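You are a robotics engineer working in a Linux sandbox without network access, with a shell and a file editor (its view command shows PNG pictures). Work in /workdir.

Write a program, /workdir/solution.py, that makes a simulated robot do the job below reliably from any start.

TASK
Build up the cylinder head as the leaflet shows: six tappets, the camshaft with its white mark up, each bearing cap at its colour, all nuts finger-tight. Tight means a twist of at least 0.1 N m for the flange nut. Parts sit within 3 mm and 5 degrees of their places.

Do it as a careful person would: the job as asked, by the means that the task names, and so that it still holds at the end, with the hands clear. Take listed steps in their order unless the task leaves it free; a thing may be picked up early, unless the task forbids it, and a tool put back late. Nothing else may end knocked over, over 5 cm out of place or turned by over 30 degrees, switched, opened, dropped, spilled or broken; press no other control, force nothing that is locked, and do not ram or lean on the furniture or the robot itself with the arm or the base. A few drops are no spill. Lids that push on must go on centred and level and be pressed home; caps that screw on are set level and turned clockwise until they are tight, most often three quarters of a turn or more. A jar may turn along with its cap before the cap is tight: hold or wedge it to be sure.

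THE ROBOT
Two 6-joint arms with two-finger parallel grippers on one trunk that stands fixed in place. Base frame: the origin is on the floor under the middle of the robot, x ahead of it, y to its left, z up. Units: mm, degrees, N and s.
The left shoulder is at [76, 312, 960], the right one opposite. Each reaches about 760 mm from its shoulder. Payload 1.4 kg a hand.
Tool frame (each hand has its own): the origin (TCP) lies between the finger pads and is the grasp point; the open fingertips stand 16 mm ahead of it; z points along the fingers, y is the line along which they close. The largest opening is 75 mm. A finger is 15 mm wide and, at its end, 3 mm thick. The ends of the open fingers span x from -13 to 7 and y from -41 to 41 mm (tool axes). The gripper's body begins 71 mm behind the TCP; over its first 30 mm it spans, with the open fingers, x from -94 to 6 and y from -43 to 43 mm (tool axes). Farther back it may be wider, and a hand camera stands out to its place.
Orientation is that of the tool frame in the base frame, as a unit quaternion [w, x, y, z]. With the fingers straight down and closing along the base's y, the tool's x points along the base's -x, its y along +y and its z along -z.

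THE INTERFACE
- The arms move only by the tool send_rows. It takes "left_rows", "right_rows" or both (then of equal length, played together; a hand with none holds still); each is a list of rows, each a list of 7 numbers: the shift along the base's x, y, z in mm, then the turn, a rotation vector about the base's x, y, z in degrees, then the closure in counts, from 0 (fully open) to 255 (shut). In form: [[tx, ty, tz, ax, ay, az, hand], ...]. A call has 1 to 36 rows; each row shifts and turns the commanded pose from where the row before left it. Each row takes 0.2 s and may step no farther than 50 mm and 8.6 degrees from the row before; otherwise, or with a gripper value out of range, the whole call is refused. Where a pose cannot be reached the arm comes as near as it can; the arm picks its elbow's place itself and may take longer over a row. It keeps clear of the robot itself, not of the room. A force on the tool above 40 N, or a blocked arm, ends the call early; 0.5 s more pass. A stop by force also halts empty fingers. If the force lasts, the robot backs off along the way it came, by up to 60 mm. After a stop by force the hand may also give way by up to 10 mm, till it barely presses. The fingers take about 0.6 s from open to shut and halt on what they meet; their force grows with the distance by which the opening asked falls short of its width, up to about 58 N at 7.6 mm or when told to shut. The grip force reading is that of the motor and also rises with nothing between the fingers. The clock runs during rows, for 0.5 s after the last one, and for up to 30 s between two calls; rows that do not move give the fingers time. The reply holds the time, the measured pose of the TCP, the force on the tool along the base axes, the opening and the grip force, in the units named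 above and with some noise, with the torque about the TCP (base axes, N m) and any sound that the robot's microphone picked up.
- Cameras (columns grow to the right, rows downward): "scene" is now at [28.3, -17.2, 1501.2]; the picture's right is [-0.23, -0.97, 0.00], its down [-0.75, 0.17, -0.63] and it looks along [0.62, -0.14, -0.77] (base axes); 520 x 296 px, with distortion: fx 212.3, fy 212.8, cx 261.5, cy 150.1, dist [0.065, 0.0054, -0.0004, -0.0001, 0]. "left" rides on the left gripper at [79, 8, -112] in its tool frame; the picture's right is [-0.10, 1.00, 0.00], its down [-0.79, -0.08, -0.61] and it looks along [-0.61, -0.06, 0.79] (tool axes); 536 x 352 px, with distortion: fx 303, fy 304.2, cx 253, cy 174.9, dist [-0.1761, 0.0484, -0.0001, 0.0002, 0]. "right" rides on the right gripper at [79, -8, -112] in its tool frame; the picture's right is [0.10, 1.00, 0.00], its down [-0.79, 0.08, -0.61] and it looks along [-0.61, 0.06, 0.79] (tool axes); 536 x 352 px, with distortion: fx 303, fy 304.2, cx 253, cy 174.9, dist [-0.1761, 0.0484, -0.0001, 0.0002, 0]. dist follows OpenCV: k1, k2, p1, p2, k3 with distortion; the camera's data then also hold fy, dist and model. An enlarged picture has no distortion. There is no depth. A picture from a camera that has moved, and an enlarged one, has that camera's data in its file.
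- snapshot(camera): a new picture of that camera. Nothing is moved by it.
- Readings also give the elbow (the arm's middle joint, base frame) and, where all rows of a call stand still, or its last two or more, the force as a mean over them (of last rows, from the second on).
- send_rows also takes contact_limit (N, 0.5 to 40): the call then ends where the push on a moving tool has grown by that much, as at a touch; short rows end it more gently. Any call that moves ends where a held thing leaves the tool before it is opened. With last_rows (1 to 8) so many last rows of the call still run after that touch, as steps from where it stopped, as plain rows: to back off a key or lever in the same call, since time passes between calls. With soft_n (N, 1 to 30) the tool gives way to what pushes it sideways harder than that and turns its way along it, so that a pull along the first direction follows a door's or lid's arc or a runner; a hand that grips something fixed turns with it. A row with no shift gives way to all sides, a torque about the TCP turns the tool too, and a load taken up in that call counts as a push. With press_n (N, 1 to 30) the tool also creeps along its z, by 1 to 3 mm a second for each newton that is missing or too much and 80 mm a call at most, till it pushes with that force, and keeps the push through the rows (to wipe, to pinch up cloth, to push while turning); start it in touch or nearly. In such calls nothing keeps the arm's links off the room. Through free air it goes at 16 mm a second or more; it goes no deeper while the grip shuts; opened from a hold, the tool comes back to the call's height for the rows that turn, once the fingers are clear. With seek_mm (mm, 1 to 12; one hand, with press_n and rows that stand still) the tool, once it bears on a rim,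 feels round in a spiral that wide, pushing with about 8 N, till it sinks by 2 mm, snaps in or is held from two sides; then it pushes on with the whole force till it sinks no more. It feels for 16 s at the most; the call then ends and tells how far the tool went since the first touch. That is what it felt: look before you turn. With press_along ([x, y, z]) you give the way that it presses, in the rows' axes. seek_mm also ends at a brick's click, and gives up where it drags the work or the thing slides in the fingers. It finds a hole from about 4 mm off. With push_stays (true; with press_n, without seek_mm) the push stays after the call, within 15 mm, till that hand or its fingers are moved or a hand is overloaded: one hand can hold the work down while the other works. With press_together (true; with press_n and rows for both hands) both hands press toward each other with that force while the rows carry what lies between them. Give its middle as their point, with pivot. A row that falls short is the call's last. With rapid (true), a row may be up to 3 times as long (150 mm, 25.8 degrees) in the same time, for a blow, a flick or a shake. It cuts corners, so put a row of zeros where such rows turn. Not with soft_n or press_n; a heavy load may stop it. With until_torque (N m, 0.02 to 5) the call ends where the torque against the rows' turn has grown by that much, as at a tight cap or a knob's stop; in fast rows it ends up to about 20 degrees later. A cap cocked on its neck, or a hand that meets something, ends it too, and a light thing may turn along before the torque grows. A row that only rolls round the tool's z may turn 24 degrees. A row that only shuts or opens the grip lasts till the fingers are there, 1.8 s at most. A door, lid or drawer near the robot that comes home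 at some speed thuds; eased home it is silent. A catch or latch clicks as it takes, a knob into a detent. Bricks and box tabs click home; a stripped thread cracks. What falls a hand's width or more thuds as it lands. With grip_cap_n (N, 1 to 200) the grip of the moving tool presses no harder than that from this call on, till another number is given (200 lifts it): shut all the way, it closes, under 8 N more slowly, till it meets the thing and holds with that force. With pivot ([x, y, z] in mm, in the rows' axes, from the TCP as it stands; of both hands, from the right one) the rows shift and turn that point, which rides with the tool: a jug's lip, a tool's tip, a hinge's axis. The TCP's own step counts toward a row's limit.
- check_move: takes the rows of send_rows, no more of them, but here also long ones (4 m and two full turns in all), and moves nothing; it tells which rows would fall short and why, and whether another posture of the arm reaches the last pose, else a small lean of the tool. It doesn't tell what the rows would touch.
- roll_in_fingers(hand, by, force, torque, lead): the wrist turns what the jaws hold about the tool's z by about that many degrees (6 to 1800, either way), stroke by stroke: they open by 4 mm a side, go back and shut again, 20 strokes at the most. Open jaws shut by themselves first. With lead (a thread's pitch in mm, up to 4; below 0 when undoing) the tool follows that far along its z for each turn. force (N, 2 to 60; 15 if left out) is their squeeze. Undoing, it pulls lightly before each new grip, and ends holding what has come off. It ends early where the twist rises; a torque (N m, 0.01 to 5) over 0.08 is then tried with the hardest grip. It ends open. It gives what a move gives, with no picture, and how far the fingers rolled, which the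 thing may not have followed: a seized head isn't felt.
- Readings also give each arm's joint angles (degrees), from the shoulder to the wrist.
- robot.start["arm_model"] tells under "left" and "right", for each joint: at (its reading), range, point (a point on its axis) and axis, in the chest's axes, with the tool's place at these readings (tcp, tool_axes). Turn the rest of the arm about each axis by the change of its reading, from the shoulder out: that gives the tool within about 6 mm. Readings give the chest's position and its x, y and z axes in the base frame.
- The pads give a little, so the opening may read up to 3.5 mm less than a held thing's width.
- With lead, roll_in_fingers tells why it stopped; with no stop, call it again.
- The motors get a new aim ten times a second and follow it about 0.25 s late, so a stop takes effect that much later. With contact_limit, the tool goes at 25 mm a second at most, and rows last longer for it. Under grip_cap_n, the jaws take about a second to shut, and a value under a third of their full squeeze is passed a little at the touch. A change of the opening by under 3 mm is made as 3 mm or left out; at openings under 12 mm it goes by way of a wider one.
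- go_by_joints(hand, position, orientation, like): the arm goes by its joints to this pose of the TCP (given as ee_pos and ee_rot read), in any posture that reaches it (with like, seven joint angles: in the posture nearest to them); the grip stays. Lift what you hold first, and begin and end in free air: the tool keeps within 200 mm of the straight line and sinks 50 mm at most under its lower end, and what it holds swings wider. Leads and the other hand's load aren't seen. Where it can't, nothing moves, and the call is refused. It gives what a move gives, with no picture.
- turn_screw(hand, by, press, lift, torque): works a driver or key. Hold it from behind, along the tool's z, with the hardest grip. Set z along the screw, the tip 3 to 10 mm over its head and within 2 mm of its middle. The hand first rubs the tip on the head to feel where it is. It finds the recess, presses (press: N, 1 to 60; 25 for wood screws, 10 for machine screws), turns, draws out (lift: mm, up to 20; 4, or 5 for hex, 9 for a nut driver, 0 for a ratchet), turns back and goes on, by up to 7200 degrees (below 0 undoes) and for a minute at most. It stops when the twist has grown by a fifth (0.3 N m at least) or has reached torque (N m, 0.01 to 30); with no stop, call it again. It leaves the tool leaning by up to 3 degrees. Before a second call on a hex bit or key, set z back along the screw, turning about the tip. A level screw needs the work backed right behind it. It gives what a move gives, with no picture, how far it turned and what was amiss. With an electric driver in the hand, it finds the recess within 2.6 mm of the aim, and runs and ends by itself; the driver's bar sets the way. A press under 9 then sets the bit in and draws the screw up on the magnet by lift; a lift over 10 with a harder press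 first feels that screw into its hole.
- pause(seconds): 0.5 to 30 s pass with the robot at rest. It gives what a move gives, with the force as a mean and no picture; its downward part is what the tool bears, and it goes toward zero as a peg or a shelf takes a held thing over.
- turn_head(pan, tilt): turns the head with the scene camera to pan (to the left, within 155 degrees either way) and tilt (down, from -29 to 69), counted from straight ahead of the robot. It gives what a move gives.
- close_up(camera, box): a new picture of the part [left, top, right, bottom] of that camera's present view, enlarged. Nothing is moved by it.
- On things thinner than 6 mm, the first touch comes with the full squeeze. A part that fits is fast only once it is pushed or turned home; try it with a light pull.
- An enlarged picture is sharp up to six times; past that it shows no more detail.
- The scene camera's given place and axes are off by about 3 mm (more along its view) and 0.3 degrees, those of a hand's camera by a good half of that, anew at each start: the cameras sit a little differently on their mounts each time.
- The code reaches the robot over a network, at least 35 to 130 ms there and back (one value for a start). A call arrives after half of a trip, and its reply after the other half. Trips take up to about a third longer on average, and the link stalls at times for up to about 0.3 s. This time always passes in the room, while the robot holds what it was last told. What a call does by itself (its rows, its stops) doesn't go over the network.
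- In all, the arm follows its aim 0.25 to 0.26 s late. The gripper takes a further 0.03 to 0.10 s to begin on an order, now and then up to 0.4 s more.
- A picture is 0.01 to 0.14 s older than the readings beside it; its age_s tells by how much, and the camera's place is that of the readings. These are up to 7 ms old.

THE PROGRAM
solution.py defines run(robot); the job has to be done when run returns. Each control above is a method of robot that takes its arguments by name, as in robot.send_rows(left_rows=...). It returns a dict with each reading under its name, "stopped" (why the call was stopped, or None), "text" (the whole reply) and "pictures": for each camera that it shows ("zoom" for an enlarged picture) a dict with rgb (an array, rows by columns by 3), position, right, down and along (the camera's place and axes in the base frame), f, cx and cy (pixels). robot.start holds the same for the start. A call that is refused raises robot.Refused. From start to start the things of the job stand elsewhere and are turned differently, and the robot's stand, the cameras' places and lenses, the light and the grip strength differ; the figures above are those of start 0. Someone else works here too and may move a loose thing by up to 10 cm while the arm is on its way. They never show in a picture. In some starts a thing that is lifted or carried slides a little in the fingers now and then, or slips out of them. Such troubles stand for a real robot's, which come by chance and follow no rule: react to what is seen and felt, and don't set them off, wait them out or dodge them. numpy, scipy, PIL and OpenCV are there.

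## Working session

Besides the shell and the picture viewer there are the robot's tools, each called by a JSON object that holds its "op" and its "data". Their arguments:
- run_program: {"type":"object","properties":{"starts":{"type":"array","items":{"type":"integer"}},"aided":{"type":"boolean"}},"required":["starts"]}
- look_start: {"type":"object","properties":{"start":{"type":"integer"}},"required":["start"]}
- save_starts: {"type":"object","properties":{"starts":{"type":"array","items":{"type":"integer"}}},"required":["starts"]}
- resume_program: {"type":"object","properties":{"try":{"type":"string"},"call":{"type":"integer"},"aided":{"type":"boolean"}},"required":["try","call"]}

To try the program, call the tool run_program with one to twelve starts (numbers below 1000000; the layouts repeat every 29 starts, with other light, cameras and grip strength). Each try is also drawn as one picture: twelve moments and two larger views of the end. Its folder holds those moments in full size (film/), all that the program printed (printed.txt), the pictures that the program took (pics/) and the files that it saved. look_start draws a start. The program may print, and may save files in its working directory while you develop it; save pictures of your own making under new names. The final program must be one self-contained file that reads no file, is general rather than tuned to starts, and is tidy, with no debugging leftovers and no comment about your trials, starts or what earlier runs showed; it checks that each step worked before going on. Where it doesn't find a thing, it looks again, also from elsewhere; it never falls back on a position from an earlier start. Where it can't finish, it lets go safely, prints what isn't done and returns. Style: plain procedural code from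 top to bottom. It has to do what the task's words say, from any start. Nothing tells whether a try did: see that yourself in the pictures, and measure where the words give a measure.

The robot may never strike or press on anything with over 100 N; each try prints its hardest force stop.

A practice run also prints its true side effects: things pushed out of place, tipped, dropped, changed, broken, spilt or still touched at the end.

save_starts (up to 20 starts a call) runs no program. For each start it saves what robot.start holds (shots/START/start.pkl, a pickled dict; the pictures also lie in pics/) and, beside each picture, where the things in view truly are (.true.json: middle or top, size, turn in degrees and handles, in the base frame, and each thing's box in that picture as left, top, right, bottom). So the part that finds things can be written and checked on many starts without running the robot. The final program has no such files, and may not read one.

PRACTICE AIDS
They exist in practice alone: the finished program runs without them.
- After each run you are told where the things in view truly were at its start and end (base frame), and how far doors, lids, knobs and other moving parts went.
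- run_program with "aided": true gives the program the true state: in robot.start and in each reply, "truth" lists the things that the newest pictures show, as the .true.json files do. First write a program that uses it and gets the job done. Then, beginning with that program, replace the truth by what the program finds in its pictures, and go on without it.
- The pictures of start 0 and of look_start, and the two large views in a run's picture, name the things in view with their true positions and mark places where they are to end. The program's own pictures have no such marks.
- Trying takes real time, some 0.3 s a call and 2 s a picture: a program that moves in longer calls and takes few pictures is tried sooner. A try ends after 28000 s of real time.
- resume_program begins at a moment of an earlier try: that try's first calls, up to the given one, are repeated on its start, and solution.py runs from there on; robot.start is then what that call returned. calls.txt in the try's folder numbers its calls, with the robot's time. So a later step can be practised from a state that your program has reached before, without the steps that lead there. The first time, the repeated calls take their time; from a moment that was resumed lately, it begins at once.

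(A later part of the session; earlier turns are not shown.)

```bash
cd /workdir; cat src/3_see.py src/4_models.py src/5_survey.py
```

```text
# ---------------------------------------------------------------- pictures

def camera_in_base(picture):
    u, _, v = np.linalg.svd(np.stack([picture['right'], picture['down'], picture['along']], 1))
    T = shift(picture['position'])
    T[:3, :3] = u @ v
    return T


def pixels(view, points):
    """Image places of points given in the camera's frame."""
    return points[..., :2] / np.maximum(points[..., 2:], 1) * view['f'] + view['centre']


def project(view, points):
    return pixels(view, apply(inv(view['pose']), points))


def blot(view, points):
    """Bars the part of a view that the hull of these points covers."""
    hull = cv2.convexHull(np.clip(project(view, points), -9000, 9000).astype(np.int32))
    cv2.fillConvexPoly(view['barred'], hull, 1)


def take(camera, around=None, width=None):
    """An enlarged view, `width` mm wide, round a point; the whole view if none is given."""
    lens = world['lenses'][camera]
    rows, columns = lens['rgb'].shape[:2]
    box = [0, 0, columns, rows]
    if around is not None:
        at = apply(inv(world['scene'] if camera == 'scene' else camera_pose(camera)), around)
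        u, v = at[:2] / at[2] * np.polyval([lens['dist'][1], lens['dist'][0], 1], min(1, (at[:2] ** 2).sum() / at[2] ** 2))
        half = np.clip(width / 2 * lens['f'] / at[2], columns / 12, columns / 2) * np.array([1, rows / columns])
        middle = np.clip((lens['cx'] + lens['f'] * u, lens['cy'] + lens['f'] * v), half, (columns, rows) - half)
        box = [int(round(edge)) for edge in (*(middle - half), *(middle + half))]
    picture = note(world['robot'].close_up(camera=camera, box=box))['pictures']['zoom']
    rgb = np.asarray(picture['rgb'], np.float32) / 255
    view = dict(camera=camera, f=picture['f'], centre=np.array([picture['cx'], picture['cy']]),
                rgb=rgb, smooth=cv2.GaussianBlur(np.sqrt(rgb), (0, 0), 0.7), barred=np.zeros(rgb.shape[:2], np.uint8))
    if camera == 'scene':
        view['pose'] = world['scene'] = world['base'] @ camera_in_base(picture)
        return view
    view.update(pose=camera_pose(camera), tool=tool_pose(camera), gap=arms[camera]['gap'])
    for side, (a, b) in itertools.product((-1, 1), zip(FINGER, FINGER[1:])):
        blot(view, apply(view['tool'], [(x, side * (view['gap'] / 2 + y), z) for z, back, front, thick in (a, b)
                                        for x in (back - 1, front + 1) for y in (-0.7, thick + 1)]))
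    blot(view, apply(view['tool'], list(itertools.product((-80, 10), (-65, 65), (-54, -100)))))
    return view


# ---------------------------------------------------------------- fitting outlines
# A model is a function that gives, for an eye at some place in the thing's own frame,
# the points of the edges in sight and the direction of the edge at each.

def segment(a, b, n):
    a, b = np.array(a, float), np.array(b, float)
    return np.c_[a + (np.arange(n)[:, None] + 0.7) / (n + 0.4) * (b - a), np.tile((b - a) / np.linalg.norm(b - a), (n, 1))]


def polyline(corners, spacing):
    return np.vstack([segment(a, b, max(1, round(np.linalg.norm(np.subtract(a, b)) / spacing)))
                      for a, b in zip(corners, corners[1:])])


def rectangle(a, b, spacing):
    """The rectangle with these opposite corners, square to an axis."""
    axis = np.flatnonzero(np.not_equal(a, b))[0]
    c, d = list(a), list(b)
    c[axis], d[axis] = b[axis], a[axis]
    return polyline([a, c, b, d, a], spacing)


def arc(centre, radius, n, middle=0, span=360):
    a = np.radians(middle + span * ((np.arange(n) + 0.5) / n - 0.5))
    return np.c_[centre + radius * np.c_[np.cos(a), np.sin(a), 0 * a], -np.sin(a), np.cos(a), 0 * a]


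def bearing(eye, centre=(0, 0)):
    return np.degrees(np.arctan2(eye[1] - centre[1], eye[0] - centre[0]))


def flanks(centre, radius, low, high, eye, n):
    """The two outlines of an upright cylinder."""
    off = np.degrees(np.arccos(min(1, radius / np.hypot(*(eye[:2] - centre)))))
    feet = arc((*centre, 0), radius, 2, bearing(eye, centre), 4 * off)[:, :3]
    return np.vstack([segment(foot + (0, 0, low), foot + (0, 0, high), n) for foot in feet])


def moved(T, edges):
    return np.c_[apply(T, edges[:, :3]), edges[:, 3:] @ T[:3, :3].T]


def in_sight(edges, eye, boxes):
    """Leaves out the points that lie behind boxes, each given by two opposite corners."""
    boxes, points = np.array(boxes, float), edges[:, None, :3]
    ray = eye - points
    ray = np.where(np.abs(ray) < 1e-6, 1e-6, ray) / np.linalg.norm(ray, axis=2, keepdims=True)
    a = (np.minimum(boxes[:, :3], boxes[:, 3:]) + 0.3 - points) / ray
    b = (np.maximum(boxes[:, :3], boxes[:, 3:]) - 0.3 - points) / ray
    enter, leave = np.minimum(a, b).max(2), np.maximum(a, b).min(2)
    return edges[~((leave > np.maximum(enter, 0) + 0.5) & (leave > 2.5)).any(1)]


def outline_in(view, model, T):
    """A model's points that a view shows, with their image places and edge normals."""
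    to_camera = inv(view['pose']) @ T
    edges = model(inv(to_camera)[:3, 3])
    seen = moved(to_camera, edges)
    uv = pixels(view, seen[:, :3])
    along = pixels(view, seen[:, :3] + 0.1 * seen[:, 3:]) - uv
    length = np.linalg.norm(along, axis=1)
    size = np.array(view['barred'].shape[::-1])
    ok = (seen[:, 2] > 20) & (uv > 4).all(1) & (uv < size - 5).all(1) & (length * seen[:, 2] > 0.025 * view['f'])
    ok[ok] = view['barred'][uv[ok, 1].astype(int), uv[ok, 0].astype(int)] == 0
    return edges[ok, :3], uv[ok], along[ok, ::-1] * (-1, 1) / length[ok, None]


def sample(image, uv):
    uv = uv.astype(np.float32)
    return cv2.remap(image, uv[..., 0], uv[..., 1], cv2.INTER_LINEAR, borderMode=cv2.BORDER_REPLICATE)


def edges_near(view, uv, normal, reach_px):
    """The four strongest edges across each point: their offsets and how much each counts."""
    offsets = np.arange(-reach_px - 1, reach_px + 1.01, 0.5)
    across = uv[:, None] + offsets[:, None] * normal[:, None]
    profile = sum(sample(view['smooth'], across + k * normal[:, None, ::-1] * (1, -1)) for k in (-1.5, 0, 1.5)) / 3
    slope = np.linalg.norm(profile[:, 2:] - profile[:, :-2], axis=2)
    a, b, c = slope[:, :-2], slope[:, 1:-1], slope[:, 2:]
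    strength = np.where((b >= c) & (b > a) & (b > 0.01), b, 0)
    offsets = offsets[2:-2] + 0.25 * (a - c) / np.minimum(a - 2 * b + c, -1e-9)
    best = np.argsort(-strength, 1)[:, :4]
    strength = np.take_along_axis(strength, best, 1)
    return (np.where(strength > 0, np.take_along_axis(offsets, best, 1), 0),
            strength / (strength + 0.03) * np.sqrt(strength / (strength[:, :1] + 1e-9)))


def fit(views, model, start, doubt, T=None, blurs=(3, 1.7, 1), edge_error=0.0):
    """Draws a model onto the edges in the views, from pose T, held to `start` by `doubt`.

    Returns the pose, its covariance and the share of the outline that lies on edges."""
    T = start if T is None else T
    prior, information, support = inv(doubt), inv(doubt), 0.0
    for blur in blurs:
        found = []
        for view in views:
            points, uv, normal = outline_in(view, model, T)
            if len(points) > 3:
                offsets, worth = edges_near(view, uv, normal, int(2 * blur + 1.5))
                found.append((view, points, normal, (uv * normal).sum(1)[:, None] + offsets, worth))
        if not found:
            return T, doubt, 0.0
        for _ in range(4):
            information, pull, weights = prior, -prior @ six(inv(start) @ T), []
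            for view, points, normal, targets, worth in found:
                to_camera = inv(view['pose']) @ T
                seen = apply(to_camera, points)
                misses = targets - (pixels(view, seen) * normal).sum(1)[:, None]
                votes = worth * np.exp(-0.5 * (misses / blur) ** 2)
                miss, weight = misses[np.arange(len(votes)), votes.argmax(1)], votes.max(1)
                slope = np.c_[normal, -(normal * seen[:, :2]).sum(1) / seen[:, 2]] * view['f'] / seen[:, 2:] @ to_camera[:3, :3]
                J = np.c_[slope, np.radians(np.cross(points, slope))]
                sure = weight / (blur ** 2 + (edge_error * view['f'] / seen[:, 2]) ** 2)
                information = information + J.T * sure @ J
                pull = pull + J.T @ (sure * miss)
                weights.append(weight)
            T = T @ pose(np.linalg.solve(information, pull))
        support = np.concatenate(weights).mean()
    return T, inv(information), support


def likely_places(view, model, T, within, count):
    """Slides a model's outline over a view by up to `within` mm; the best poses."""
    points, uv, normal = outline_in(view, model, T)
    if len(points) < 8:
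        return []
    scale = view['f'] / np.median(apply(inv(view['pose']) @ T, points)[:, 2])
    stride = max(1.5, within * scale / 22)
    soft = cv2.GaussianBlur(view['smooth'], (0, 0), 0.7 * stride)
    grid = np.arange(-within * scale, within * scale + stride, stride)
    slides = np.stack(np.meshgrid(grid, grid), -1).reshape(-1, 2)
    thin = slice(None, None, len(points) // 200 + 1)
    at, across = uv[thin, None] + slides, stride * normal[thin, None]
    slope = np.linalg.norm(sample(soft, at + across) - sample(soft, at - across), axis=2)
    score = (slope / (slope + 0.05)).mean(0).reshape(len(grid), -1)
    peaks = np.flatnonzero(score == cv2.dilate(score, np.ones((3, 3))))
    peaks = peaks[np.argsort(-score.flat[peaks])[:count]]
    return [shift(view['pose'][:3, :2] @ slides[k] / scale) @ T for k in peaks]


def find(views, model, start, doubt, within, variants=(np.eye(4),), count=3, blurs=(4, 2.5, 1.5, 1)):
    """Like fit, but searches first; `variants` are other attitudes to try."""
    tries = [T for variant in variants for T in likely_places(views[0], model, start @ variant, within, count)]
    fits = [fit(views, model, start, doubt, T, blurs) for T in tries]
    return max(fits, key=lambda result: result[2], default=(start, doubt, 0.0))


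def spread(*deviations):
    return np.diag(np.array(deviations, float) ** 2)


# ---------------------------------------------------------------- the things' shapes

BEARINGS = {'red': 80, 'yellow': 0, 'blue': -80}
BORES = (100, 60, 20, -20, -60, -100)
STUD_X, STUD_TOP, POST_TOP = 24, 57.25, 25.9
# Sections of a finger: z, back x, front x, thickness.
FINGER = ((15, -5.4, 6, 3), (4, -15.2, 6, 4.1), (-6, -24.1, 6, 5.9), (-14, -31.3, 6, 8.2), (-28, -43.7, 6.5, 13.9),
          (-50, -62, 8, 22), (-70, -80, 8, 26))


def head_model(eye):
    edges, boxes = [], [(-50, -127, -62, 50, 127, -1.5)]
    for y in BEARINGS.values():
        edges += [rectangle((-52.64, y - 9.05, 4.87), (-46, y + 9.05, 4.87), 3),
                  rectangle((-33.33, y - 6.92, 9.27), (-33.33, y + 6.92, 23.43), 2.5)]
        boxes.append((-15, y - 6, 0, 15, y + 6, 16))
        for s in (-1, 1):
            stud = (s * STUD_X, y)
            edges += [flanks(stud, 3.89, 28, 55, eye, 8),
                      arc((*stud, STUD_TOP), 2.85, 6, bearing(eye, stud) + 180, 160),
                      rectangle((s * 15.2, y - 8.93, POST_TOP), (s * 33, y + 8.93, POST_TOP), 4.3)]
            edges += [segment((s * x, y + side, 2), (s * x, y + side, 25), 4) for x in (15.2, 32.9) for side in (-8.55, 8.55)]
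            boxes += [(s * 15, y - 8.8, 0, s * 33, y + 8.8, POST_TOP), (s * STUD_X - 3, y - 3, 0, s * STUD_X + 3, y + 3, 56)]
        port = [arc((0, 9.22 * s, 0), 13, 6, 90 * s, 175) for s in (-1, 1)]
        port += [segment((13 * s, -9.22 * s, 0), (13 * s, 9.22 * s, 0), 5) for s in (-1, 1)]
        port = moved(shift(-55.74, y, -40.1) @ spin(1, 90), np.vstack(port))
        port[:, 0] += 3.45 * ((np.cross(port[:, 3:], (1, 0, 0)) * (eye - port[:, :3])).sum(1) < 0)
        edges.append(port)
    for y in BORES:
        near, steep = bearing(eye, (0, y)), eye[2] > np.hypot(eye[0], eye[1] - y)
        edges += [arc((0, y, 0), 13.18, 16, near + 180, 180),
                  arc((0, y, 0), 13.18, 12, near, 160) if steep else arc((0, y, 1), 14.2, 10, near, 90)]
    plate = rectangle((-69.74, -159.56, -82.3), (69.74, 159.56, -82.3), 13)
    plate[:, 2] -= 5.7 * ((np.cross(plate[:, 3:], (0, 0, 1)) * (eye - plate[:, :3])).sum(1) > 0)
    for s in (-1, 1):
        edges += [arc((57.9 * s, y, -81.3), 7.81, 10) for y in (-147.8, 147.8)]
        edges += [segment((50.64 * s, y, -60), (50.64 * s, y, -12), 6) for y in (-127.74, 127.74)]
        edges += [segment((-44, 127.9 * s, z), (44, 127.9 * s, z), 10) for z in (0, -62.7)]
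        edges.append(rectangle((45.34 * s, -127.9, 4.53), (53.83 * s, 127.9, 4.53), 11))
        boxes.append((45.4 * s, -127.9, -4, 53.7 * s, 127.9, 4.3))
    return in_sight(np.vstack(edges + [plate]), eye, boxes + fitted_boxes())


def fingers_model(eye):
    """The outline of the wide open fingers, in the tool's frame."""
    lines = (((6.37, 2.83, 14), (7, 8.26, -18), 14), ((7, 11.42, -23), (7, 20.64, -45), 8), ((6.37, 2.83, 14.93), (6.37, 0, 14.93), 3),
             ((6.37, 0, 14.93), (-5, 0, 14.93), 6), ((-7.5, 0.1, 12), (-16.5, -0.05, 1), 8))
    return np.vstack([segment(*((x, s * (OPEN / 2 + y), z) for x, y, z in (a, b)), n) for a, b, n in lines for s in (-1, 1)])


def tappet_model(eye):
    near = bearing(eye)
    return np.vstack([arc((0, 0, 23), 13, 24, near, 170), arc((0, 0, 24), 12.2, 20, near + 180, 160),
                      arc((0, 0, 0.6), 12.8, 16, near, 150), flanks((0, 0), 13, 2, 22, eye, 8)])


def nut_model(eye):
    near = bearing(eye)
    edges = [arc((0, 0, 11), 6.3, 24), arc((0, 0, 11), 4.3, 20), arc((0, 0, 0), 8.5, 20, near, 170)]
    for k in range(6):
        if abs(wrap(60 * k + 30 - near)) < 115:
            edges.append(moved(spin(2, 60 * k + 30), segment((7.5, 0, 3), (7.5, 0, 10), 5)))
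        if abs(wrap(60 * k - near)) < 75:
            edges.append(moved(spin(2, 60 * k), segment((6.5, -3.75, 2.5), (6.5, 3.75, 2.5), 4)))
    return np.vstack(edges)


def cap_model(eye):
    """A bearing cap, its length along x."""
    edges = [rectangle((-15, -6, 18), (15, 6, 18), 1.5)]
    for s in (-1, 1):
        edges += [polyline([(15 * s, -9, 18), (33 * s, -9, 18), (33 * s, 9, 18), (15 * s, 9, 18)], 2.5), arc((24 * s, 0, 18), 4.4, 16),
                  polyline([(15 * s, -9, 0), (33 * s, -9, 0), (33 * s, 9, 0), (15 * s, 9, 0)], 3),
                  moved(shift(0, 6 * s, 0) @ spin(0, 90), arc((0, 0, 0), 11.5, 10, 90, 170))]
        edges += [segment((33 * s, y, 0), (33 * s, y, 18), 5) for y in (-9, 9)]
    return in_sight(np.vstack(edges), eye, [(-33, -9, 0, -15, 9, 18), (15, -9, 0, 33, 9, 18), (-15, -6, 0, 15, 6, 18)])


def camshaft_model(eye):
    return np.zeros((0, 6))


# A solid is an upright block with rounded corners: x, y, half length, half width, radius, bottom, top.
HEAD_SOLIDS = [(0, 0, 54, 128, 0, TABLE, 1), (0, 0, 70, 160, 0, TABLE, -76)] + [
    (49.6 * s, 0, 4.3, 128, 0, 0, 4.6) for s in (-1, 1)] + [
    (x * s, y, *shape) for y in BEARINGS.values() for s in (-1, 1) for x, *shape in (
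        (STUD_X, 0, 0, 3.9, 0, STUD_TOP), (STUD_X, 8.9, 8.9, 0, 0, POST_TOP), (12, 3, 6, 0, 0, POST_TOP), (4.5, 4.5, 6, 0, 0, 18))]
KINDS = {
    'tappet': dict(model=tappet_model, width=26, opening=48, kg=0.05, solids=[(0, 0, 0, 0, 13, 0, 24)]),
    'nut': dict(model=nut_model, width=13, opening=34, kg=0.01, solids=[(0, 0, 0, 0, 8.5, 0, 3), (0, 0, 0, 0, 7, 0, 11)]),
    'cap': dict(model=cap_model, width=12, opening=40, kg=0.04,
                solids=[(0, 0, 15, 6, 0, 0, 18), (24, 0, 9, 9, 0, 0, 18), (-24, 0, 9, 9, 0, 0, 18)]),
    'camshaft': dict(model=camshaft_model, width=22, opening=56, kg=0.8,
                     solids=[(0, 14, 11, 136, 0, -11, 11), (0, 141, 27.5, 9, 0, -27.5, 27.5)]
                     + [(0, y, 16, 6, 0, -16, 18) for y in BORES]),
}


def fitted_boxes():
    """Boxes round the parts that already sit on the head."""
    return [(*(part['pose'][:3, 3] + (x - a - r, y - b - r, bottom)), *(part['pose'][:3, 3] + (x + a + r, y + b + r, top)))
            for part in world['parts'] if part['state'] == 'fitted' for x, y, a, b, r, bottom, top in KINDS[part['kind']]['solids']]


def hulls(kind, margin=0.0):
    """For each solid of a part, points on its outline."""
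    return [np.vstack([arc((x + i * a, y + j * b, z), r + margin, 12 if r else 4)[:, :3]
                       for i in (-1, 1) for j in (-1, 1) for z in (bottom - margin, top + margin)])
            for x, y, a, b, r, bottom, top in KINDS[kind]['solids']]


# ---------------------------------------------------------------- finding the things

def paint(rgb, colour):
    """How plainly pixels show a mark's colour, from 0 to 1."""
    r, g, b = np.moveaxis(np.log(rgb + 0.03), -1, 0)
    lead = {'red': r - g - 0.35, 'yellow': np.minimum(g - b - 0.5, 0.8 - r + g), 'blue': b - r - 0.15}[colour]
    return np.clip(lead / 0.4, 0, 1)


def head_guesses(view):
    """Poses at which the head's six colour marks would match the view."""
    grid = np.stack(np.meshgrid(np.arange(330, 800, 2.5), np.arange(-330, 330, 2.5), [826.0], indexing='ij'), -1)[:, :, 0]
    guesses = []
    for yaw in (0, -5, 5, -10, 10):
        score = np.mean([np.sqrt(paint(sample(view['rgb'], project(view, grid + apply(spin(2, yaw), (x, y, z)))), colour))
                         for colour, y in BEARINGS.items() for x, z in ((-33.3, 16.2), (-49.2, 4.7))], 0)
        score = cv2.GaussianBlur(score, (0, 0), 1.5)
        guesses.append((score.max(), shift(grid.reshape(-1, 3)[score.argmax()]) @ spin(2, yaw)))
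    return [T for score, T in sorted(guesses, key=lambda guess: -guess[0])[:2]]


def wake(robot):
    world.update(robot=robot, base=np.eye(4), lenses=dict(robot.start['pictures']), parts=[], fixtures=[])
    for hand, arm in arms.items():
        arm.update(errors=ERROR_MEAN.copy(), doubt=np.diag(ERROR_SPREAD ** 2), part=None, load=0.0, load_at=np.zeros(3), asked=OPEN,
                   lead=np.array([-LEAD, LEAD]), kick=np.array([KICK, KICK]),
                   mount=inv(read_pose(robot.start, hand)) @ camera_in_base(robot.start['pictures'][hand]))
    note(robot.start)
    for arm in arms.values():
        arm['aim'] = arm['q']


def parked(hand):
    return inverse(hand, shift(230, 500 * HANDS[hand], 1020) @ reach(0, 0))


def find_head():
    """Finds the head with the scene camera and makes its frame the world's."""
    note(world['robot'].turn_head(pan=0, tilt=57))
    take('scene')
    for guess in head_guesses(take('scene', (540, 0, 830), 900)):
        T, _, support = find([take('scene', guess[:3, 3] - (0, 0, 20), 400)], head_model, guess, spread(10, 10, 6, 0.3, 0.3, 4), 12)
        if support > 0.45:
            world['base'] = inv(T)
            world['scene'] = inv(T) @ world['scene']
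            return
    raise Trouble('the cylinder head is not in sight')


def find_fingers(hand):
    """Sets the hand camera's mount by where the open fingers show in its picture."""
    view = take(hand, apply(tool_pose(hand), (5, 0, 5)), 130)
    view['barred'][:] = 0
    T, _, support = find([view], fingers_model, view['tool'], spread(2.5, 2.5, 2.5, 0.1, 0.1, 0.1), 6)
    if support > 0.5:
        arms[hand]['mount'] = inv(T) @ view['tool'] @ arms[hand]['mount']
    return support > 0.5


def sight_head(hand, views, within=0):
    """Refines an arm's errors from views of the head, all taken where the arm now stands."""
    arm = arms[hand]
    camera = camera_pose(hand)
    J = np.array([six(camera @ inv(camera_pose(hand, arm['errors'] + d))) for d in 0.01 * np.eye(30)]).T / 0.01
    doubt = J @ arm['doubt'] @ J.T
    if within:
        rolls = [camera @ spin(2, a) @ inv(camera) for a in ((0, -3, 3, -6, 6) if within > 20 else (0,))]
        T, left, support = find(views, head_model, np.eye(4), doubt, within, rolls)
    else:
        T, left, support = fit(views, head_model, np.eye(4), doubt, blurs=(5, 3, 1.7, 1), edge_error=0.6)
    if support < 0.4:
        return support
    gain, truly = arm['doubt'] @ J.T @ inv(doubt), inv(T) @ camera
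    for _ in range(3):
        arm['errors'] = arm['errors'] + gain @ six(camera_pose(hand) @ inv(truly))
    arm['doubt'] = arm['doubt'] - gain @ (doubt - left) @ gain.T
    for view in views:
        view.update(pose=camera_pose(hand), tool=tool_pose(hand))
    return support
```

```bash
cd /workdir; cat src/6_plan.py src/7_handle.py hooks.py exp_g.py dv.py mk.sh py tmp/v.py
```

```text
# ---------------------------------------------------------------- keeping clear

def block(a, b, spacing):
    """Points on the faces of the box with these opposite corners."""
    grid = np.stack(np.meshgrid(*[np.linspace(p, q, int(abs(p - q) / spacing) + 2) for p, q in zip(a, b)], indexing='ij'), -1)
    on_face = np.ones(grid.shape[:3], bool)
    on_face[1:-1, 1:-1, 1:-1] = False
    return grid[on_face]


def finger_points(gap, spacing):
    rows = []
    for z in np.r_[np.arange(15, -20, -spacing), np.arange(-20, -71, -2 * spacing)]:
        back, front, thick = (np.interp(-z, [-section[0] for section in FINGER], [section[k] for section in FINGER]) for k in (1, 2, 3))
        step = spacing * (1 if z > -20 else 2)
        rows += [block((back, gap / 2 + y, z), (front, gap / 2 + y, z), wide)[::4] for y, wide in ((thick, step), (0, 2 * step))]
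    return np.vstack(rows + [row * (1, -1, 1) for row in rows])


BODY = np.vstack([block((-94, -52, -101), (8, 52, -68), 14), block((-84, -40, -205), (-4, 40, -101), 25),
                  block((0, -12, -142), (75, 12, -120), 13),
                  apply(shift(79, 0, -112) @ spin(1, -37.6), block((-15, -23, -26), (15, 23, 2), 12))])


def obstacles(without=None):
    """Everything that stands about, as pairs of a pose and a solid."""
    things = [(np.eye(4), HEAD_SOLIDS)] + world['fixtures']
    things += [(part['pose'], KINDS[part['kind']]['solids']) for part in world['parts']
               if part is not without and part['state'] != 'held']
    return [(T, solid) for T, solids in things for solid in solids]


def clearance(points, around):
    """For each set of points, its least distance (up to 30 mm) from the obstacles."""
    points = points.astype(np.float32)
    room = np.full(len(points), 30, np.float32)
    low, high = points.min(0), points.max(0)
    for T, (x, y, a, b, radius, bottom, top) in around:
        centre = apply(T, (x, y, top)).astype(np.float32)
        extent = np.abs(T[:2, :2]) @ (a, b) + radius + 30
        near = (low[:, 2] < centre[2] + 30) & (low[:, :2] < centre[:2] + extent).all(1) & (high[:, :2] > centre[:2] - extent).all(1)
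        if near.any():
            local = points[:, near] - centre
            flat = np.maximum(np.abs(local[..., :2] @ T[:2, :2].astype(np.float32)) - np.float32((a, b)), 0)
            room = np.minimum(room, np.maximum(np.hypot(flat[..., 0], flat[..., 1]) - radius, local[..., 2]).min(1))
    return room


def hand_room(poses, gap, around, spacing):
    """Clearance of the hand at these tool poses. The fingertips may come near the table."""
    body = apply(poses, BODY)
    room = np.minimum(clearance(body, around), body[..., 2].min(1) - TABLE) - 3
    fingers = apply(poses[room > 0], finger_points(gap, spacing))
    if len(fingers):
        room[room > 0] = np.min([room[room > 0], clearance(fingers, around), 8 * (fingers[..., 2].min(1) - TABLE)], 0)
    return room


def rising(hand, q):
    """Postures ever higher than q: straight up while the arm is long enough, then by the shoulder."""
    path = [q]
    for _ in range(12):
        up = joints_for(hand, shift(0, 0, 20) @ tool_pose(hand, path[-1]))
        path.append(up if joint_room(up) > 3 else path[-1] - (0, 2.5, 0, 0, 0, 0))
    return path


def travel(hand, goal, gap=None):
    """Goes to a posture by the lowest way that is well clear of everything."""
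    arm, around = arms[hand], obstacles()
    up, down = rising(hand, arm['q']), rising(hand, goal)
    best = (-np.inf,)
    for a, b in sorted(itertools.product((0, 1, 2, 4, 6, 9, 12), repeat=2), key=sum):
        poses = tool_pose(hand, np.linspace(up[a], down[b], int(np.abs(up[a] - down[b]).max() / 2.5) + 2))
        room = hand_room(poses, max(arm['gap'], gap or 0), around, 8).min()
        if arm['part']:
            load = apply(poses @ arm['held'], np.vstack(hulls(arm['part']['kind'])))
            room = min(room, clearance(load, around).min(), load[..., 2].min() - TABLE)
        best = max(best, (room, a, b))
        if room > 20:
            break
    room, a, b = best
    if room < 3:
        raise Trouble('the %s hand has no clear way' % hand)
    if a:
        follow(hand, up[1:a + 1], rest=0)
    follow(hand, down[b::-1], gap)


# ---------------------------------------------------------------- choosing grips

def pinch(lowest, tilt, turn=0):
    """Tool pose that puts the fingertips over a point, their lowest corner at this height."""
    t = np.radians(tilt)
    return shift(0, 0, lowest + 5.6 * (np.cos(t) + abs(np.sin(t)))) @ reach(turn, tilt) @ shift(-0.3, 0, -9.4)


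def grips(kind):
    """Ways to hold a part: the tool's pose in its frame, how deep it is guided in, and a cost."""
    tilts = (-20, -10, 0, 10, 20, 30, 38, 45, 50, 55)
    if kind == 'tappet':
        return [(pinch(lowest, tilt), sink, cost + abs(tilt - 10) / 25) for tilt in tilts
                for lowest, sink, cost in ((13, 7, 0), (16, 4, 4), (18, 1, 11))]
    if kind == 'nut':
        return [(pinch(4, tilt), 2, abs(tilt - 10) / 8) for tilt in tilts]
    if kind == 'cap':
        return [(shift(np.clip((tilt - 21) / 6, -4, 3), 0, 0) @ pinch(9, tilt), 22, abs(tilt - 10) / 12) for tilt in tilts]
    return [(shift(0, 40, 0) @ spin(1, lean) @ pinch(-7, tilt, turn), 0, abs(tilt - 20) / 12 + abs(lean) / 12)
            for tilt in range(-10, 45, 10) for lean in range(-50, 51, 10) for turn in (-90, 90)]


def pose_costs(hand, poses, gap, around, spacing, rise):
    """How awkward tool poses are, by the joints' and the hand's room; inf where they can't be had."""
    cost = np.full(poses.shape[:-2], np.inf)
    joints = np.minimum(joint_room(joints_for(hand, poses)), joint_room(joints_for(hand, shift(0, 0, rise) @ poses)) + 3)
    if (joints > 5).any():
        room = hand_room(poses[joints > 5], gap, around, spacing)
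        cost[joints > 5] = np.where(room > 0.5, 12 / np.maximum(room, 0.5), np.inf) + 40 / joints[joints > 5]
    return cost


def attitudes(kind, on_table):
    """Turns under which a part may be taken, or put into its place, with their costs."""
    if kind == 'camshaft':
        ways = [(0, 0, 0)]
    elif kind == 'cap':
        ways = [(end + askew, 0, abs(askew) / 4) for end in (0, 180) for askew in ((0, -15, 15, -30, 30) if on_table else (0,))]
    else:
        leans = (0, -4, 4) if kind == 'tappet' and not on_table else (0,)
        ways = [(turn, lean, abs(lean) / 2) for turn in range(0, 360, 10) for lean in leans]
    turn, lean, cost = np.array(ways, float).T
    return spin(2, turn) @ spin(0, lean), cost


def grip_costs(hand, part, T, on_table):
    """For each grip, its least cost with the part at pose T, and the part's pose for that."""
    kind, ways = KINDS[part['kind']], grips(part['kind'])
    turns, extra = attitudes(part['kind'], on_table)
    poses = np.array([shift(0, 0, 0 if on_table else -sink) @ T @ turns @ grip for grip, sink, _ in ways])
    if on_table:
        cost = pose_costs(hand, poses, kind['opening'], obstacles(part), 6, 25) + extra
    else:
        cost = pose_costs(hand, poses, kind['width'], obstacles(part), 2, 20) + extra + [[way[2]] for way in ways]
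    return cost.min(1), T @ turns[cost.argmin(1)]


# ---------------------------------------------------------------- taking and placing

def held_pose(hand):
    return tool_pose(hand) @ arms[hand]['held']


def middle(part, T=None):
    return apply(part['pose'] if T is None else T, (0, 0, KINDS[part['kind']]['solids'][0][6] / 2))


def look_at(hand, part, within):
    """Finds a loose part again with the hand's camera; True if it is there."""
    view = take(hand, middle(part), 70 + 2 * within)
    T, _, support = find([view], KINDS[part['kind']]['model'], part['pose'], spread(within, within, 2, 0.5, 0.5, 0.01), within)
    if support > 0.35:
        part['pose'] = T
    return support > 0.35


def look_at_load(hand, view, doubt=0.7):
    """Measures how the part sits in the fingers."""
    arm = arms[hand]
    T, _, support = find([view], KINDS[arm['part']['kind']]['model'], view['tool'] @ arm['held'],
                         spread(doubt, doubt, doubt, doubt, doubt, 0.1), 3)
    if support > 0.3:
        arm['held'] = inv(view['tool']) @ T
    return support > 0.3


def look_at_work(hand, around, wide=False):
    """Sights the head round a point, and with it the part in the fingers."""
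    arm = arms[hand]
    views = [take(hand, around, 100)] + [take(hand) for _ in range(wide)]
    if arm['part']:
        look_at_load(hand, views[0])
        for view, hull in itertools.product(views, hulls(arm['part']['kind'], 1)):
            blot(view, apply(held_pose(hand), hull))
    return sight_head(hand, views[::-1], 5 * wide)


def hold(hand, part):
    kind = KINDS[part['kind']] if part else dict(kg=0)
    arms[hand].update(part=part, load=kind['kg'])


def pick(hand, part, grip):
    """Takes a part off the table. `grip` is the tool's pose in the part's frame."""
    arm, kind = arms[hand], KINDS[part['kind']]
    travel(hand, joints_for(hand, shift(0, 0, 30) @ part['pose'] @ grip), kind['opening'])
    if not look_at(hand, part, 12):
        raise Trouble('the %s is not where it was' % part['name'])
    line(hand, part['pose'] @ grip, 10)
    look_at(hand, part, 3)
    settle(hand, part['pose'] @ grip, (1.5, 1.5, 1.2, 2, 2, 4), (0, 0, 9))
    gap = set_fingers(hand, 0, 40)
    held = inv(tool_pose(hand)) @ part['pose']
    held[1, 3] = 0
    arm.update(held=held, load_at=held[:3, 3])
    part['state'] = 'held'
    hold(hand, part)
    line(hand, shift(0, 0, 25) @ tool_pose(hand))
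    look_at_load(hand, take(hand, middle(part, held_pose(hand)), 70), 1.5)


def align(hand, goal, hover):
    """Brings the held part to where the shoulder alone would lower it onto the pose `goal`."""
    arm = arms[hand]
    slack = np.array((0.45, 0.45, 3, 2.5, 2.5, 30))
    for _ in range(5):
        settle(hand, goal @ inv(arm['held']), slack, arm['held'][:3, 3], hover)
        look_at_work(hand, middle(arm['part'], goal))
        miss = miss_at(hand, goal @ inv(arm['held']), arm['held'][:3, 3], True)[0] + (0, 0, hover, 0, 0, 0)
        if np.linalg.norm(miss / slack) < 1.4:
            return True
    return False


def land(hand, height):
    """Lowers the held part toward a height by the shoulder alone; the other joints stay stuck."""
    arm = arms[hand]
    rate = jacobian(hand, arm['q'], arm['held'][:3, 3])[2, 1]
    change = np.eye(6)[1] * (height - held_pose(hand)[2, 3]) / rate
    follow(hand, [arm['q'] + change * k / 4 for k in range(1, 5)], free=False, rest=2)


def work_in(hand, T, force, sway):
    """Bears down toward tool pose T while the wrist sways, so that the part finds its way."""
    arm = arms[hand]
    q = joints_for(hand, T)
    centre = resting(hand, q) + lead_for(hand, q, (0, 0, -force), arm['held'][:3, 3] if arm['part'] else (0, 0, 12))
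    centre[1] += (arm['lead'][1, 1] - arm['lead'][0, 1]) / 2
    turns = np.radians(np.arange(0, 720, 60))
    commands = [centre + sway * np.array((0, 0, 0, np.cos(a), np.sin(a), 0)) for a in turns] + [centre] * 2
    send(hand, [(command, arm['asked']) for command in commands])


def let_go(hand, by=5):
    arm = arms[hand]
    part = arm['part']
    part['pose'] = held_pose(hand)
    follow(hand, [arm['q']], free=False, rest=0)
    hold(hand, None)
    gap = KINDS[part['kind']]['width'] + by
    send(hand, [(arm['aim'], gap)] * 3 + [(resting(hand, arm['q']), gap)])
    return part


# ======== development hooks
import os, pickle, time
np.set_printoptions(precision=2, suppress=True, linewidth=200)
class Logged:
    def __init__(s, r): s.r = r; s.start = r.start; s.Refused = r.Refused; s.n = 0; s.last = r.start; s.f = open('log.txt', 'w'); s.t0 = time.time()
    def __getattr__(s, name):
        def call(**k):
            r = getattr(s.r, name)(**k); s.n += 1
            if 'left_ee_pos' in r: s.last = r
            s.reply = r
            brief = {a: (len(b) if a.endswith('rows') and not a.startswith('last') else b) for a, b in k.items()}
            hs = [h for h in HANDS if h + '_rows' in k or k.get('hand') == h]
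            extra = [l for l in r['text'].split('\n') if not l.startswith(('time', 'left', 'right', 'chest', 'head'))]
            print(s.n, name, brief, 't', r.get('time'), *[(r.get(h + '_ee_pos'), r.get(h + '_wrist_force'), r.get(h + '_torque'), r.get(h + '_finger_gap'), r.get(h + '_grip_force')) for h in hs], extra if name != 'close_up' else '', file=s.f, flush=True)
            return r
        return call
def say(*a):
    r = world['robot']; print('[%d]' % r.n, *a, file=r.f, flush=True); print('[%d]' % r.n, *a, file=open('say.txt', 'a'))
_take = take
def take(camera, around=None, width=None):
    v = _take(camera, around, width); v['n'] = world['robot'].n
    os.makedirs('my', exist_ok=True)
    pickle.dump(dict({a: b for a, b in v.items() if a not in ('smooth', 'rgb', 'barred')}, rgb=(v['rgb'] * 255 + .5).astype('u1'), barred=np.packbits(v['barred']), tag=world.get('tag'), read=camera_in_base(world['robot'].reply['pictures']['zoom']), q=arms.get(camera, {}).get('q'), fitted=list(world.get('fitted', []))), open('my/%04d.pkl' % v['n'], 'wb'))
    return v
def truth(name):
    return [t for t in world['robot'].last['truth'] if name in t['name']]
def go(h, T, gap=None): follow(h, [joints_for(h, T)], gap)
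def sight(h, within=0, extra=(), held=None):
    T0 = tool_pose(h); vs = [take(h)] + list(extra)
    for v in vs if held is not None else (): blot(v, apply(v['tool'] @ held[0], held[1]))
    s = sight_head(h, vs, within); say('sight', round(s, 2), step_between(T0, tool_pose(h))); return vs
def begin(robot):
    wake(Logged(robot))
    for h in HANDS: go_by_joints(h, parked(h))
    find_head(); say('head', six(inv(world['base'])))
    for h in HANDS: say('fingers', find_fingers(h), six(arms[h]['mount']))
def torques(h):
    r = world['robot'].last; return jacobian(h, arms[h]['q']).T @ np.r_[np.array(r[h + '_wrist_force']) / 1000 * 180 / np.pi, r[h + '_torque']]
def aided_parts():
    take('scene'); world['parts'] = []
    world['fixtures'] = [(world['base'], [(0, 0, 150, 500, 0, 0, 895), (60, 300, 0, 0, 60, 0, 1000), (60, -300, 0, 0, 60, 0, 1000)]), (np.eye(4), [(200, 0, 25, 200, 0, -88, 200), (180, 0, 40, 200, 0, -88, 0)])]
    for t in world['robot'].last['truth']:
        k = [k for k in ('camshaft', 'tappet', 'nut', 'cap') if k in t['name']]
        if k:
            k = k[0]; p = apply(world['base'], t['centre'])
            world['parts'].append(dict(kind=k, name=t['name'], state='loose', pose=shift(p[0], p[1], TABLE + 35 * (k == 'camshaft')) @ spin(2, {'cap': 90 + t['yaw'], 'camshaft': 90 + t['yaw']}.get(k, 0)) @ shift(0, -14 * (k == 'camshaft'), 0)))
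def traced(name, show):
    f = globals()[name]
    def g(*a, **k):
        world['tag'] = name; r = f(*a, **k); say(name, *show(r, *a)); return r
    globals()[name] = g
def hp(h): return six(held_pose(h)) if arms[h]['part'] else six(tool_pose(h))[:3]
traced('look_at', lambda r, h, p, w: (r, six(p['pose'])))
traced('look_at_work', lambda r, h, *a: (round(r, 2), hp(h), arms[h]['held'][:3, 3] if arms[h]['part'] else ''))
traced('settle', lambda r, h, *a: (round(r, 2), hp(h)))
traced('land', lambda r, h, *a: (hp(h), arms[h]['aim'] - arms[h]['q']))
traced('work_in', lambda r, h, *a: (hp(h), arms[h]['aim'] - arms[h]['q']))
traced('set_fingers', lambda r, h, *a: (r,))
traced('pick', lambda r, h, *a: (six(arms[h]['held']),))
def tilt_of(T): return round(np.degrees(np.arctan2(-T[2, 0], -T[2, 2])))
def calibrate(h):
    s = HANDS[h]
    for p, az, tilt, w in (((-70, 70 * s, 110), -25 * s, 25, 45), ((-40, 60 * s, 90), -60 * s, 25, 10)):
        go(h, shift(p) @ reach(az, tilt), 30); sight(h, w)
def run(robot):
    begin(robot); h = 'left'; arm = arms[h]; aided_parts(); calibrate(h)
    left = [p for p in world['parts'] if p['kind'] == 'tappet']
    for y, az, tilt, lean, lowest, sink, off in ((100, -90, 45, 0, 13, 7, 0), (60, -90, 10, 0, 13, 7, 0), (20, -40, 30, -4, 16, 4, 0), (-20, -40, 30, -4, 16, 4, 0), (-60, -40, 30, -4, 16, 4, 1), (-100, -40, 38, 0, 18, -3, 0)):
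        grip = pinch(lowest, tilt); turns = spin(2, np.arange(0, 360, 10.))
        costs = [pose_costs(h, p['pose'] @ turns @ grip, 48, obstacles(p), 6, 25) for p in left]
        k = int(np.argmin([c.min() for c in costs])); part = left.pop(k); part['pose'] = part['pose'] @ turns[costs[k].argmin()]
        if lean: lean = max((-4, 4), key=lambda l: hand_room((shift(0, y, -sink) @ spin(2, az) @ spin(0, l) @ grip)[None], 26, obstacles(part), 2)[0])
        goal = shift(0, y + off, 0) @ spin(2, az) @ spin(0, lean)
        say('=== bore', y, 'lean', lean, 'pick cost', costs[k].min(), 'room', hand_room((shift(0, 0, -sink) @ goal @ grip)[None], 26, obstacles(part), 2))
        pick(h, part, grip)
        travel(h, joints_for(h, shift(0, 0, 45) @ goal @ inv(arm['held']))); look_at_work(h, (0, y, 25), True)
        line(h, shift(0, 0, 14) @ goal @ inv(arm['held']), 8); look_at_work(h, (0, y, 12), True)
        for attempt in range(3):
            line(h, shift(0, 0, 6) @ goal @ inv(arm['held']), 5, free=False)
            align(h, goal, 5)
            if sink < 0: break
            land(h, -sink); look_at_work(h, (0, y, 8))
            if held_pose(h)[2, 3] > -sink + 1.5:
                work_in(h, shift(0, 0, -sink) @ goal @ inv(arm['held']), 1.5, 1.5); look_at_work(h, (0, y, 8))
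            if held_pose(h)[2, 3] < -2: break
        let_go(h); take(h, (0, y, 8), 100); part['state'] = 'fitted'; part['pose'] = shift(0, y, -22)
        line(h, shift(0, 0, 45) @ tool_pose(h), 8, free=False); take(h, (0, y, 0), 100)
    take('scene', (0, 0, 0), 300)
import sys; sys.path.insert(0,'/workdir')
import lib; from lib import *
import json,pickle,glob
from mont import mont
np.set_printoptions(precision=2,suppress=True,linewidth=200)
def finish(v):
    v['rgb']=np.asarray(v['rgb'],'f4')/255; v['smooth']=cv2.GaussianBlur(np.sqrt(v['rgb']),(0,0),.7); H,W=v['rgb'].shape[:2]
    v['barred']=np.unpackbits(v['barred'])[:H*W].reshape(H,W) if 'barred' in v else np.zeros((H,W),'u1'); return v
def oldview(f):
    j=json.load(open(f+'.json')); return finish(dict(camera='scene',f=j['f'],centre=np.array([j['cx'],j['cy']]),rgb=cv2.imread(f+'.png')[:,:,::-1],pose=camera_in_base(j)))
def myview(f): return finish(pickle.load(open(f,'rb')))
def draw(v,items=(),sc=1.5,text=None,crop=None):
    im=cv2.resize((v['rgb'][:,:,::-1]*255).astype('u1'),None,fx=sc,fy=sc,interpolation=cv2.INTER_CUBIC); pts=[]
    for k,(model,T) in enumerate(items):
        uv=outline_in(v,model,T)[1] if callable(model) else project(v,apply(T,model)); pts.append(uv)
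        for u in uv: cv2.circle(im,tuple(np.clip((u+.5)*sc*16-8,-1e6,1e6).astype(int)),14,[(0,255,0),(255,0,255),(0,0,255),(255,255,0)][k%4],-1,cv2.LINE_AA,4)
    if crop: im=cv2.getRectSubPix(im,crop,tuple(((pts[0].max(0)+pts[0].min(0))/2*sc).astype(float)))
    if v['camera']!='scene': im=im[::-1,::-1].copy()
    if text is not None: cv2.putText(im,str(text),(4,16),0,.5,(0,255,255),1)
    return im
def truths(s):
    T={}
    for c in ['scene','left','right']:
        for t in json.load(open(f'/workdir/shots/{s%29}/pics/000_{c}.true.json'))['things']: T[(t['name'],tuple(t['centre']))]=t
    return list(T.values())
def bundle(items,make,g,doubt,stages=((2.5,1.5),(1.5,1),(1,),(1,),(1,)),reg=.05,fixed=()):
    """items: list of [views,start,T]; make(g,item)->model. Refines the params g."""
    keys=[k for k in g if k not in fixed]
    for blurs in stages:
        N=np.eye(len(keys))*reg; rhs=np.zeros(len(keys)); sups=[]
        for it in items:
            model=make(g,it); it[2],cov,sup=fit(it[0],model,it[1],doubt,it[2],blurs); T=it[2]; sups.append(sup); A=[];B=[];b=[];blur=blurs[-1]
            for v in it[0]:
                M=inv(v['pose'])@T; eye=inv(M)[:3,3]; E=model(eye); pts,uv,n=outline_in(v,model,T)
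                if len(pts)<4: continue
                idx=np.abs(E[None,:,:3]-pts[:,None]).sum(2).argmin(1); dP=[]
                for k in keys:
                    E2=make({**g,k:g[k]+1e-4},it)(eye); dP.append((E2[idx,:3]-pts)/1e-4 if len(E2)==len(E) else 0*pts)
                off,w=edges_near(v,uv,n,int(2*blur+1.5)); vo=w*np.exp(-.5*(off/blur)**2); r=off[np.arange(len(off)),vo.argmax(1)]; sw=np.sqrt(vo.max(1))[:,None]/blur
                seen=apply(M,pts); sl=np.c_[n,-(n*seen[:,:2]).sum(1)/seen[:,2]]*v['f']/seen[:,2:]@M[:3,:3]
                A.append(np.c_[sl,np.radians(np.cross(pts,sl))]*sw); B.append(np.einsum('kij,ij->ik',np.clip(dP,-50,50),sl)*sw); b.append(r*sw[:,0])
            if not A: continue
            L=np.linalg.cholesky(inv(doubt)).T
            A=np.vstack(A+[L]);B=np.vstack(B+[np.zeros((6,len(keys)))]);b=np.concatenate(b+[-L@six(inv(it[1])@T)]); Q=np.linalg.qr(A)[0]; B=B-Q@(Q.T@B); N+=B.T@B; rhs+=B.T@b
        for k,x in zip(keys,np.linalg.solve(N,rhs)): g[k]+=x
    print({k:round(float(x),2) for k,x in g.items()},'support',np.round(sups,2))
    return g
world.update(parts=[],fixtures=[])
#!/bin/bash
# mk.sh [experiment.py]: builds lib.py (dev import) and solution.py
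cd /workdir; cat src/[0-9]*.py > lib.py
if [ -n "$1" ]; then cat lib.py hooks.py $1 > solution.py; else cp lib.py solution.py; fi
python3 -c "import solution"
#!/bin/bash
# ./py script.py [args]: runs with /workdir on the path, output trimmed
cd /workdir; PYTHONPATH=$PYTHONPATH:/workdir python3 "$@" 2>&1 | cut -c1-260 | head -${N:-70}
from dv import *
import sys
run=glob.glob('runs/%s*'%sys.argv[1])[0]; ns=[int(a) for a in sys.argv[3:]]; cols=int(sys.argv[2])
have=sorted(int(f[-8:-4]) for f in glob.glob(run+'/my/*.pkl'))
ns=[min(have,key=lambda k:abs(k-n)) for n in ns]
mont([draw(myview(run+'/my/%04d.pkl'%n),(),min(1.3,2.8/cols),n) for n in ns],'tmp/a.png',cols)
```

```bash
cd /workdir; cut -c1-230 runs/016_start2/say.txt | head -60; sed -n 30,62p runs/016_start2/log.txt | cut -c1-220
```

```text
[6] head [478.88  -0.03 832.71   0.05  -0.15  -0.33]
[7] fingers True [  80.02    6.51 -113.02  -28.49  -31.28   91.72]
[8] fingers True [  78.48   -7.82 -114.91  -30.49  -27.68   81.1 ]
[11] sight 0.59 [ 5.99 -2.11 12.93 -1.68 -0.96  0.82]
[13] sight 0.59 [0.31 1.8  0.98 0.31 0.1  0.28]
[13] === bore 100 lean 0 pick cost 1.0713977860817465 room [3.11]
[16] look_at True [108.82 261.1  -87.98   0.81   0.05 -30.  ]
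[18] look_at True [107.2  264.76 -87.32   0.66   0.07 -30.  ]
[26] settle 1.69 [102.93 266.99 -61.1 ]
[27] set_fingers 24.8
[29] pick [  14.48   -0.22   21.78    0.75 -134.96   -0.5 ]
[32] look_at_work 0.52 [  1.94 100.89  40.47  -0.16   1.59 -89.4 ] [14.8  -0.1  22.39]
[35] look_at_work 0.5 [ -0.44 101.54  14.92   1.97   1.33 -89.95] [15.38 -0.06 22.33]
[44] settle 2.91 [  1.65 100.85   3.92   2.23  -1.86 -92.83]
[45] look_at_work 0.51 [  1.83 101.9    3.55   2.28  -1.59 -92.77] [15.65 -0.04 21.89]
[53] settle 3.61 [  1.58 101.21   4.14   2.66  -2.31 -93.94]
[54] look_at_work 0.47 [  1.83 101.62   4.07   2.46  -2.28 -93.91] [15.67  0.04 21.8 ]
[62] settle 3.78 [  1.95 101.14   4.41   2.82  -2.86 -94.72]
[63] look_at_work 0.44 [  2.01 101.41   4.43   2.93  -2.93 -94.71] [15.72  0.06 21.73]
[71] settle 4.56 [  1.92 101.55   5.14   3.14  -3.22 -95.24]
[72] look_at_work 0.49 [  2.27 101.91   4.96   3.39  -3.51 -95.22] [15.76  0.42 21.62]
[80] settle 4.69 [  1.14 101.68   1.91   3.51  -3.61 -96.44]
[81] look_at_work 0.47 [  0.37 102.53   1.59   3.83  -3.61 -96.42] [16.2  -0.1  21.16]
[82] land [ -0.05 102.57  -1.17   3.6   -3.31 -96.37] [-0.05  1.79 -0.19  0.05 -0.26 -0.14]
[83] look_at_work 0.36 [ -0.06 102.2   -1.2    3.59  -3.35 -96.37] [15.96 -0.07 21.44]
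[84] work_in [ -0.52 102.2   -9.28  -0.1    0.95 -89.78] [ 0.11  0.99  0.61 -0.52  0.11 -0.03]
[85] look_at_work 0.44 [ -0.16 102.29  -9.17   0.13   1.07 -89.75] [15.94 -0.2  21.58]
[90] === bore 60 lean 0 pick cost 1.1707703437475776 room [2.64]
[93] look_at False [-51.57 256.66 -88.     0.     0.     0.  ]
22 send_rows {'left_rows': 3} t 21.6 ([583.5, 263.3, 769.4], [0.1, -0.5, 0.1], [0.01, -0.07, 0.01], 47.5, 0.2) []
23 send_rows {'left_rows': 3} t 22.8 ([583.5, 263.6, 769.4], [0.1, -0.6, 0.3], [0.0, 0.0, 0.03], 47.5, 0.1) []
24 send_rows {'left_rows': 3} t 24.0 ([583.3, 264.2, 769.5], [-1.2, -0.5, -0.6], [-0.01, -0.02, 0.02], 47.5, 0.1) []
25 send_rows {'left_rows': 5} t 25.5 ([583.2, 264.5, 769.5], [-0.5, -0.8, 0.0], [0.02, 0.0, -0.01], 47.5, 0.1) []
26 send_rows {'left_rows': 3} t 26.7 ([583.0, 264.9, 769.0], [-0.5, -0.1, -0.7], [0.02, -0.03, 0.0], 47.5, 0.1) []
[26] settle 1.69 [102.93 266.99 -61.1 ]
27 send_rows {'left_rows': 1, 'grip_cap_n': 40} t 28.3 ([583.0, 264.9, 769.1], [-0.8, -0.1, -0.5], [0.04, -0.03, -0.03], 24.8, 36.6) []
[27] set_fingers 24.8
28 send_rows {'left_rows': 3} t 29.5 ([583.9, 264.5, 795.8], [-0.1, -0.5, -2.6], [0.01, -0.07, 0.0], 24.8, 36.3) []
29 close_up {'camera': 'left', 'box': [182, 87, 327, 183]} t None 
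[29] pick [  14.48   -0.22   21.78    0.75 -134.96   -0.5 ]
30 send_rows {'left_rows': 14} t 33.0 ([478.9, 103.0, 897.0], [1.0, -0.4, 1.9], [0.08, 0.04, 0.03], 24.6, 35.5) []
31 close_up {'camera': 'left', 'box': [147, 19, 346, 150]} t None 
32 close_up {'camera': 'left', 'box': [0, 0, 536, 352]} t None 
[32] look_at_work 0.52 [  1.94 100.89  40.47  -0.16   1.59 -89.4 ] [14.8  -0.1  22.39]
33 send_rows {'left_rows': 5} t 35.1 ([476.8, 104.5, 871.4], [-0.3, -0.1, 2.5], [0.04, 0.05, 0.06], 24.6, 34.6) []
34 close_up {'camera': 'left', 'box': [150, 40, 354, 174]} t None 
35 close_up {'camera': 'left', 'box': [0, 0, 536, 352]} t None 
[35] look_at_work 0.5 [ -0.44 101.54  14.92   1.97   1.33 -89.95] [15.38 -0.06 22.33]
36 send_rows {'left_rows': 4} t 36.8 ([477.0, 105.8, 859.9], [-1.6, -0.8, 1.9], [0.11, 0.05, 0.09], 24.6, 34.8) []
37 send_rows {'left_rows': 5} t 38.4 ([478.0, 104.8, 860.0], [1.8, 0.4, -0.6], [0.02, -0.01, 0.0], 24.6, 34.9) []
38 send_rows {'left_rows': 3} t 39.5 ([478.0, 104.6, 860.0], [1.4, 0.0, -0.7], [0.04, -0.03, -0.04], 24.6, 35.4) []
39 send_rows {'left_rows': 3} t 40.7 ([478.0, 104.7, 860.1], [1.8, 0.9, -0.4], [0.0, 0.04, -0.02], 24.6, 35.3) []
40 send_rows {'left_rows': 3} t 41.9 ([478.2, 105.0, 860.1], [2.0, 0.9, 0.6], [0.05, 0.0, 0.0], 24.6, 35.3) []
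41 send_rows {'left_rows': 3} t 43.1 ([478.3, 105.8, 860.1], [1.8, -0.2, 0.2], [0.0, 0.0, 0.06], 24.6, 35.1) []
42 send_rows {'left_rows': 3} t 44.2 ([478.2, 105.4, 860.2], [0.4, 0.1, -0.4], [-0.02, -0.04, 0.01], 24.6, 35.1) []
43 send_rows {'left_rows': 3} t 45.4 ([478.2, 105.3, 860.2], [1.5, 0.0, 0.8], [0.02, 0.01, -0.03], 24.6, 34.9) []
44 send_rows {'left_rows': 3} t 46.6 ([478.1, 105.0, 860.2], [0.7, 0.4, 0.5], [0.02, 0.01, -0.01], 24.6, 34.9) []
[44] settle 2.91 [  1.65 100.85   3.92   2.23  -1.86 -92.83]
45 close_up {'camera': 'left', 'box': [148, 60, 354, 195]} t None 
[45] look_at_work 0.51 [  1.83 101.9    3.55   2.28  -1.59 -92.77] [15.65 -0.04 21.89]
46 send_rows {'left_rows': 5} t 48.3 ([478.2, 104.7, 860.4], [0.0, 0.4, -0.4], [0.02, -0.06, -0.03], 24.6, 35.2) []
47 send_rows {'left_rows': 5} t 49.9 ([478.3, 104.8, 860.3], [1.1, -1.0, -0.5], [0.05, -0.03, 0.01], 24.6, 35.4) []
```

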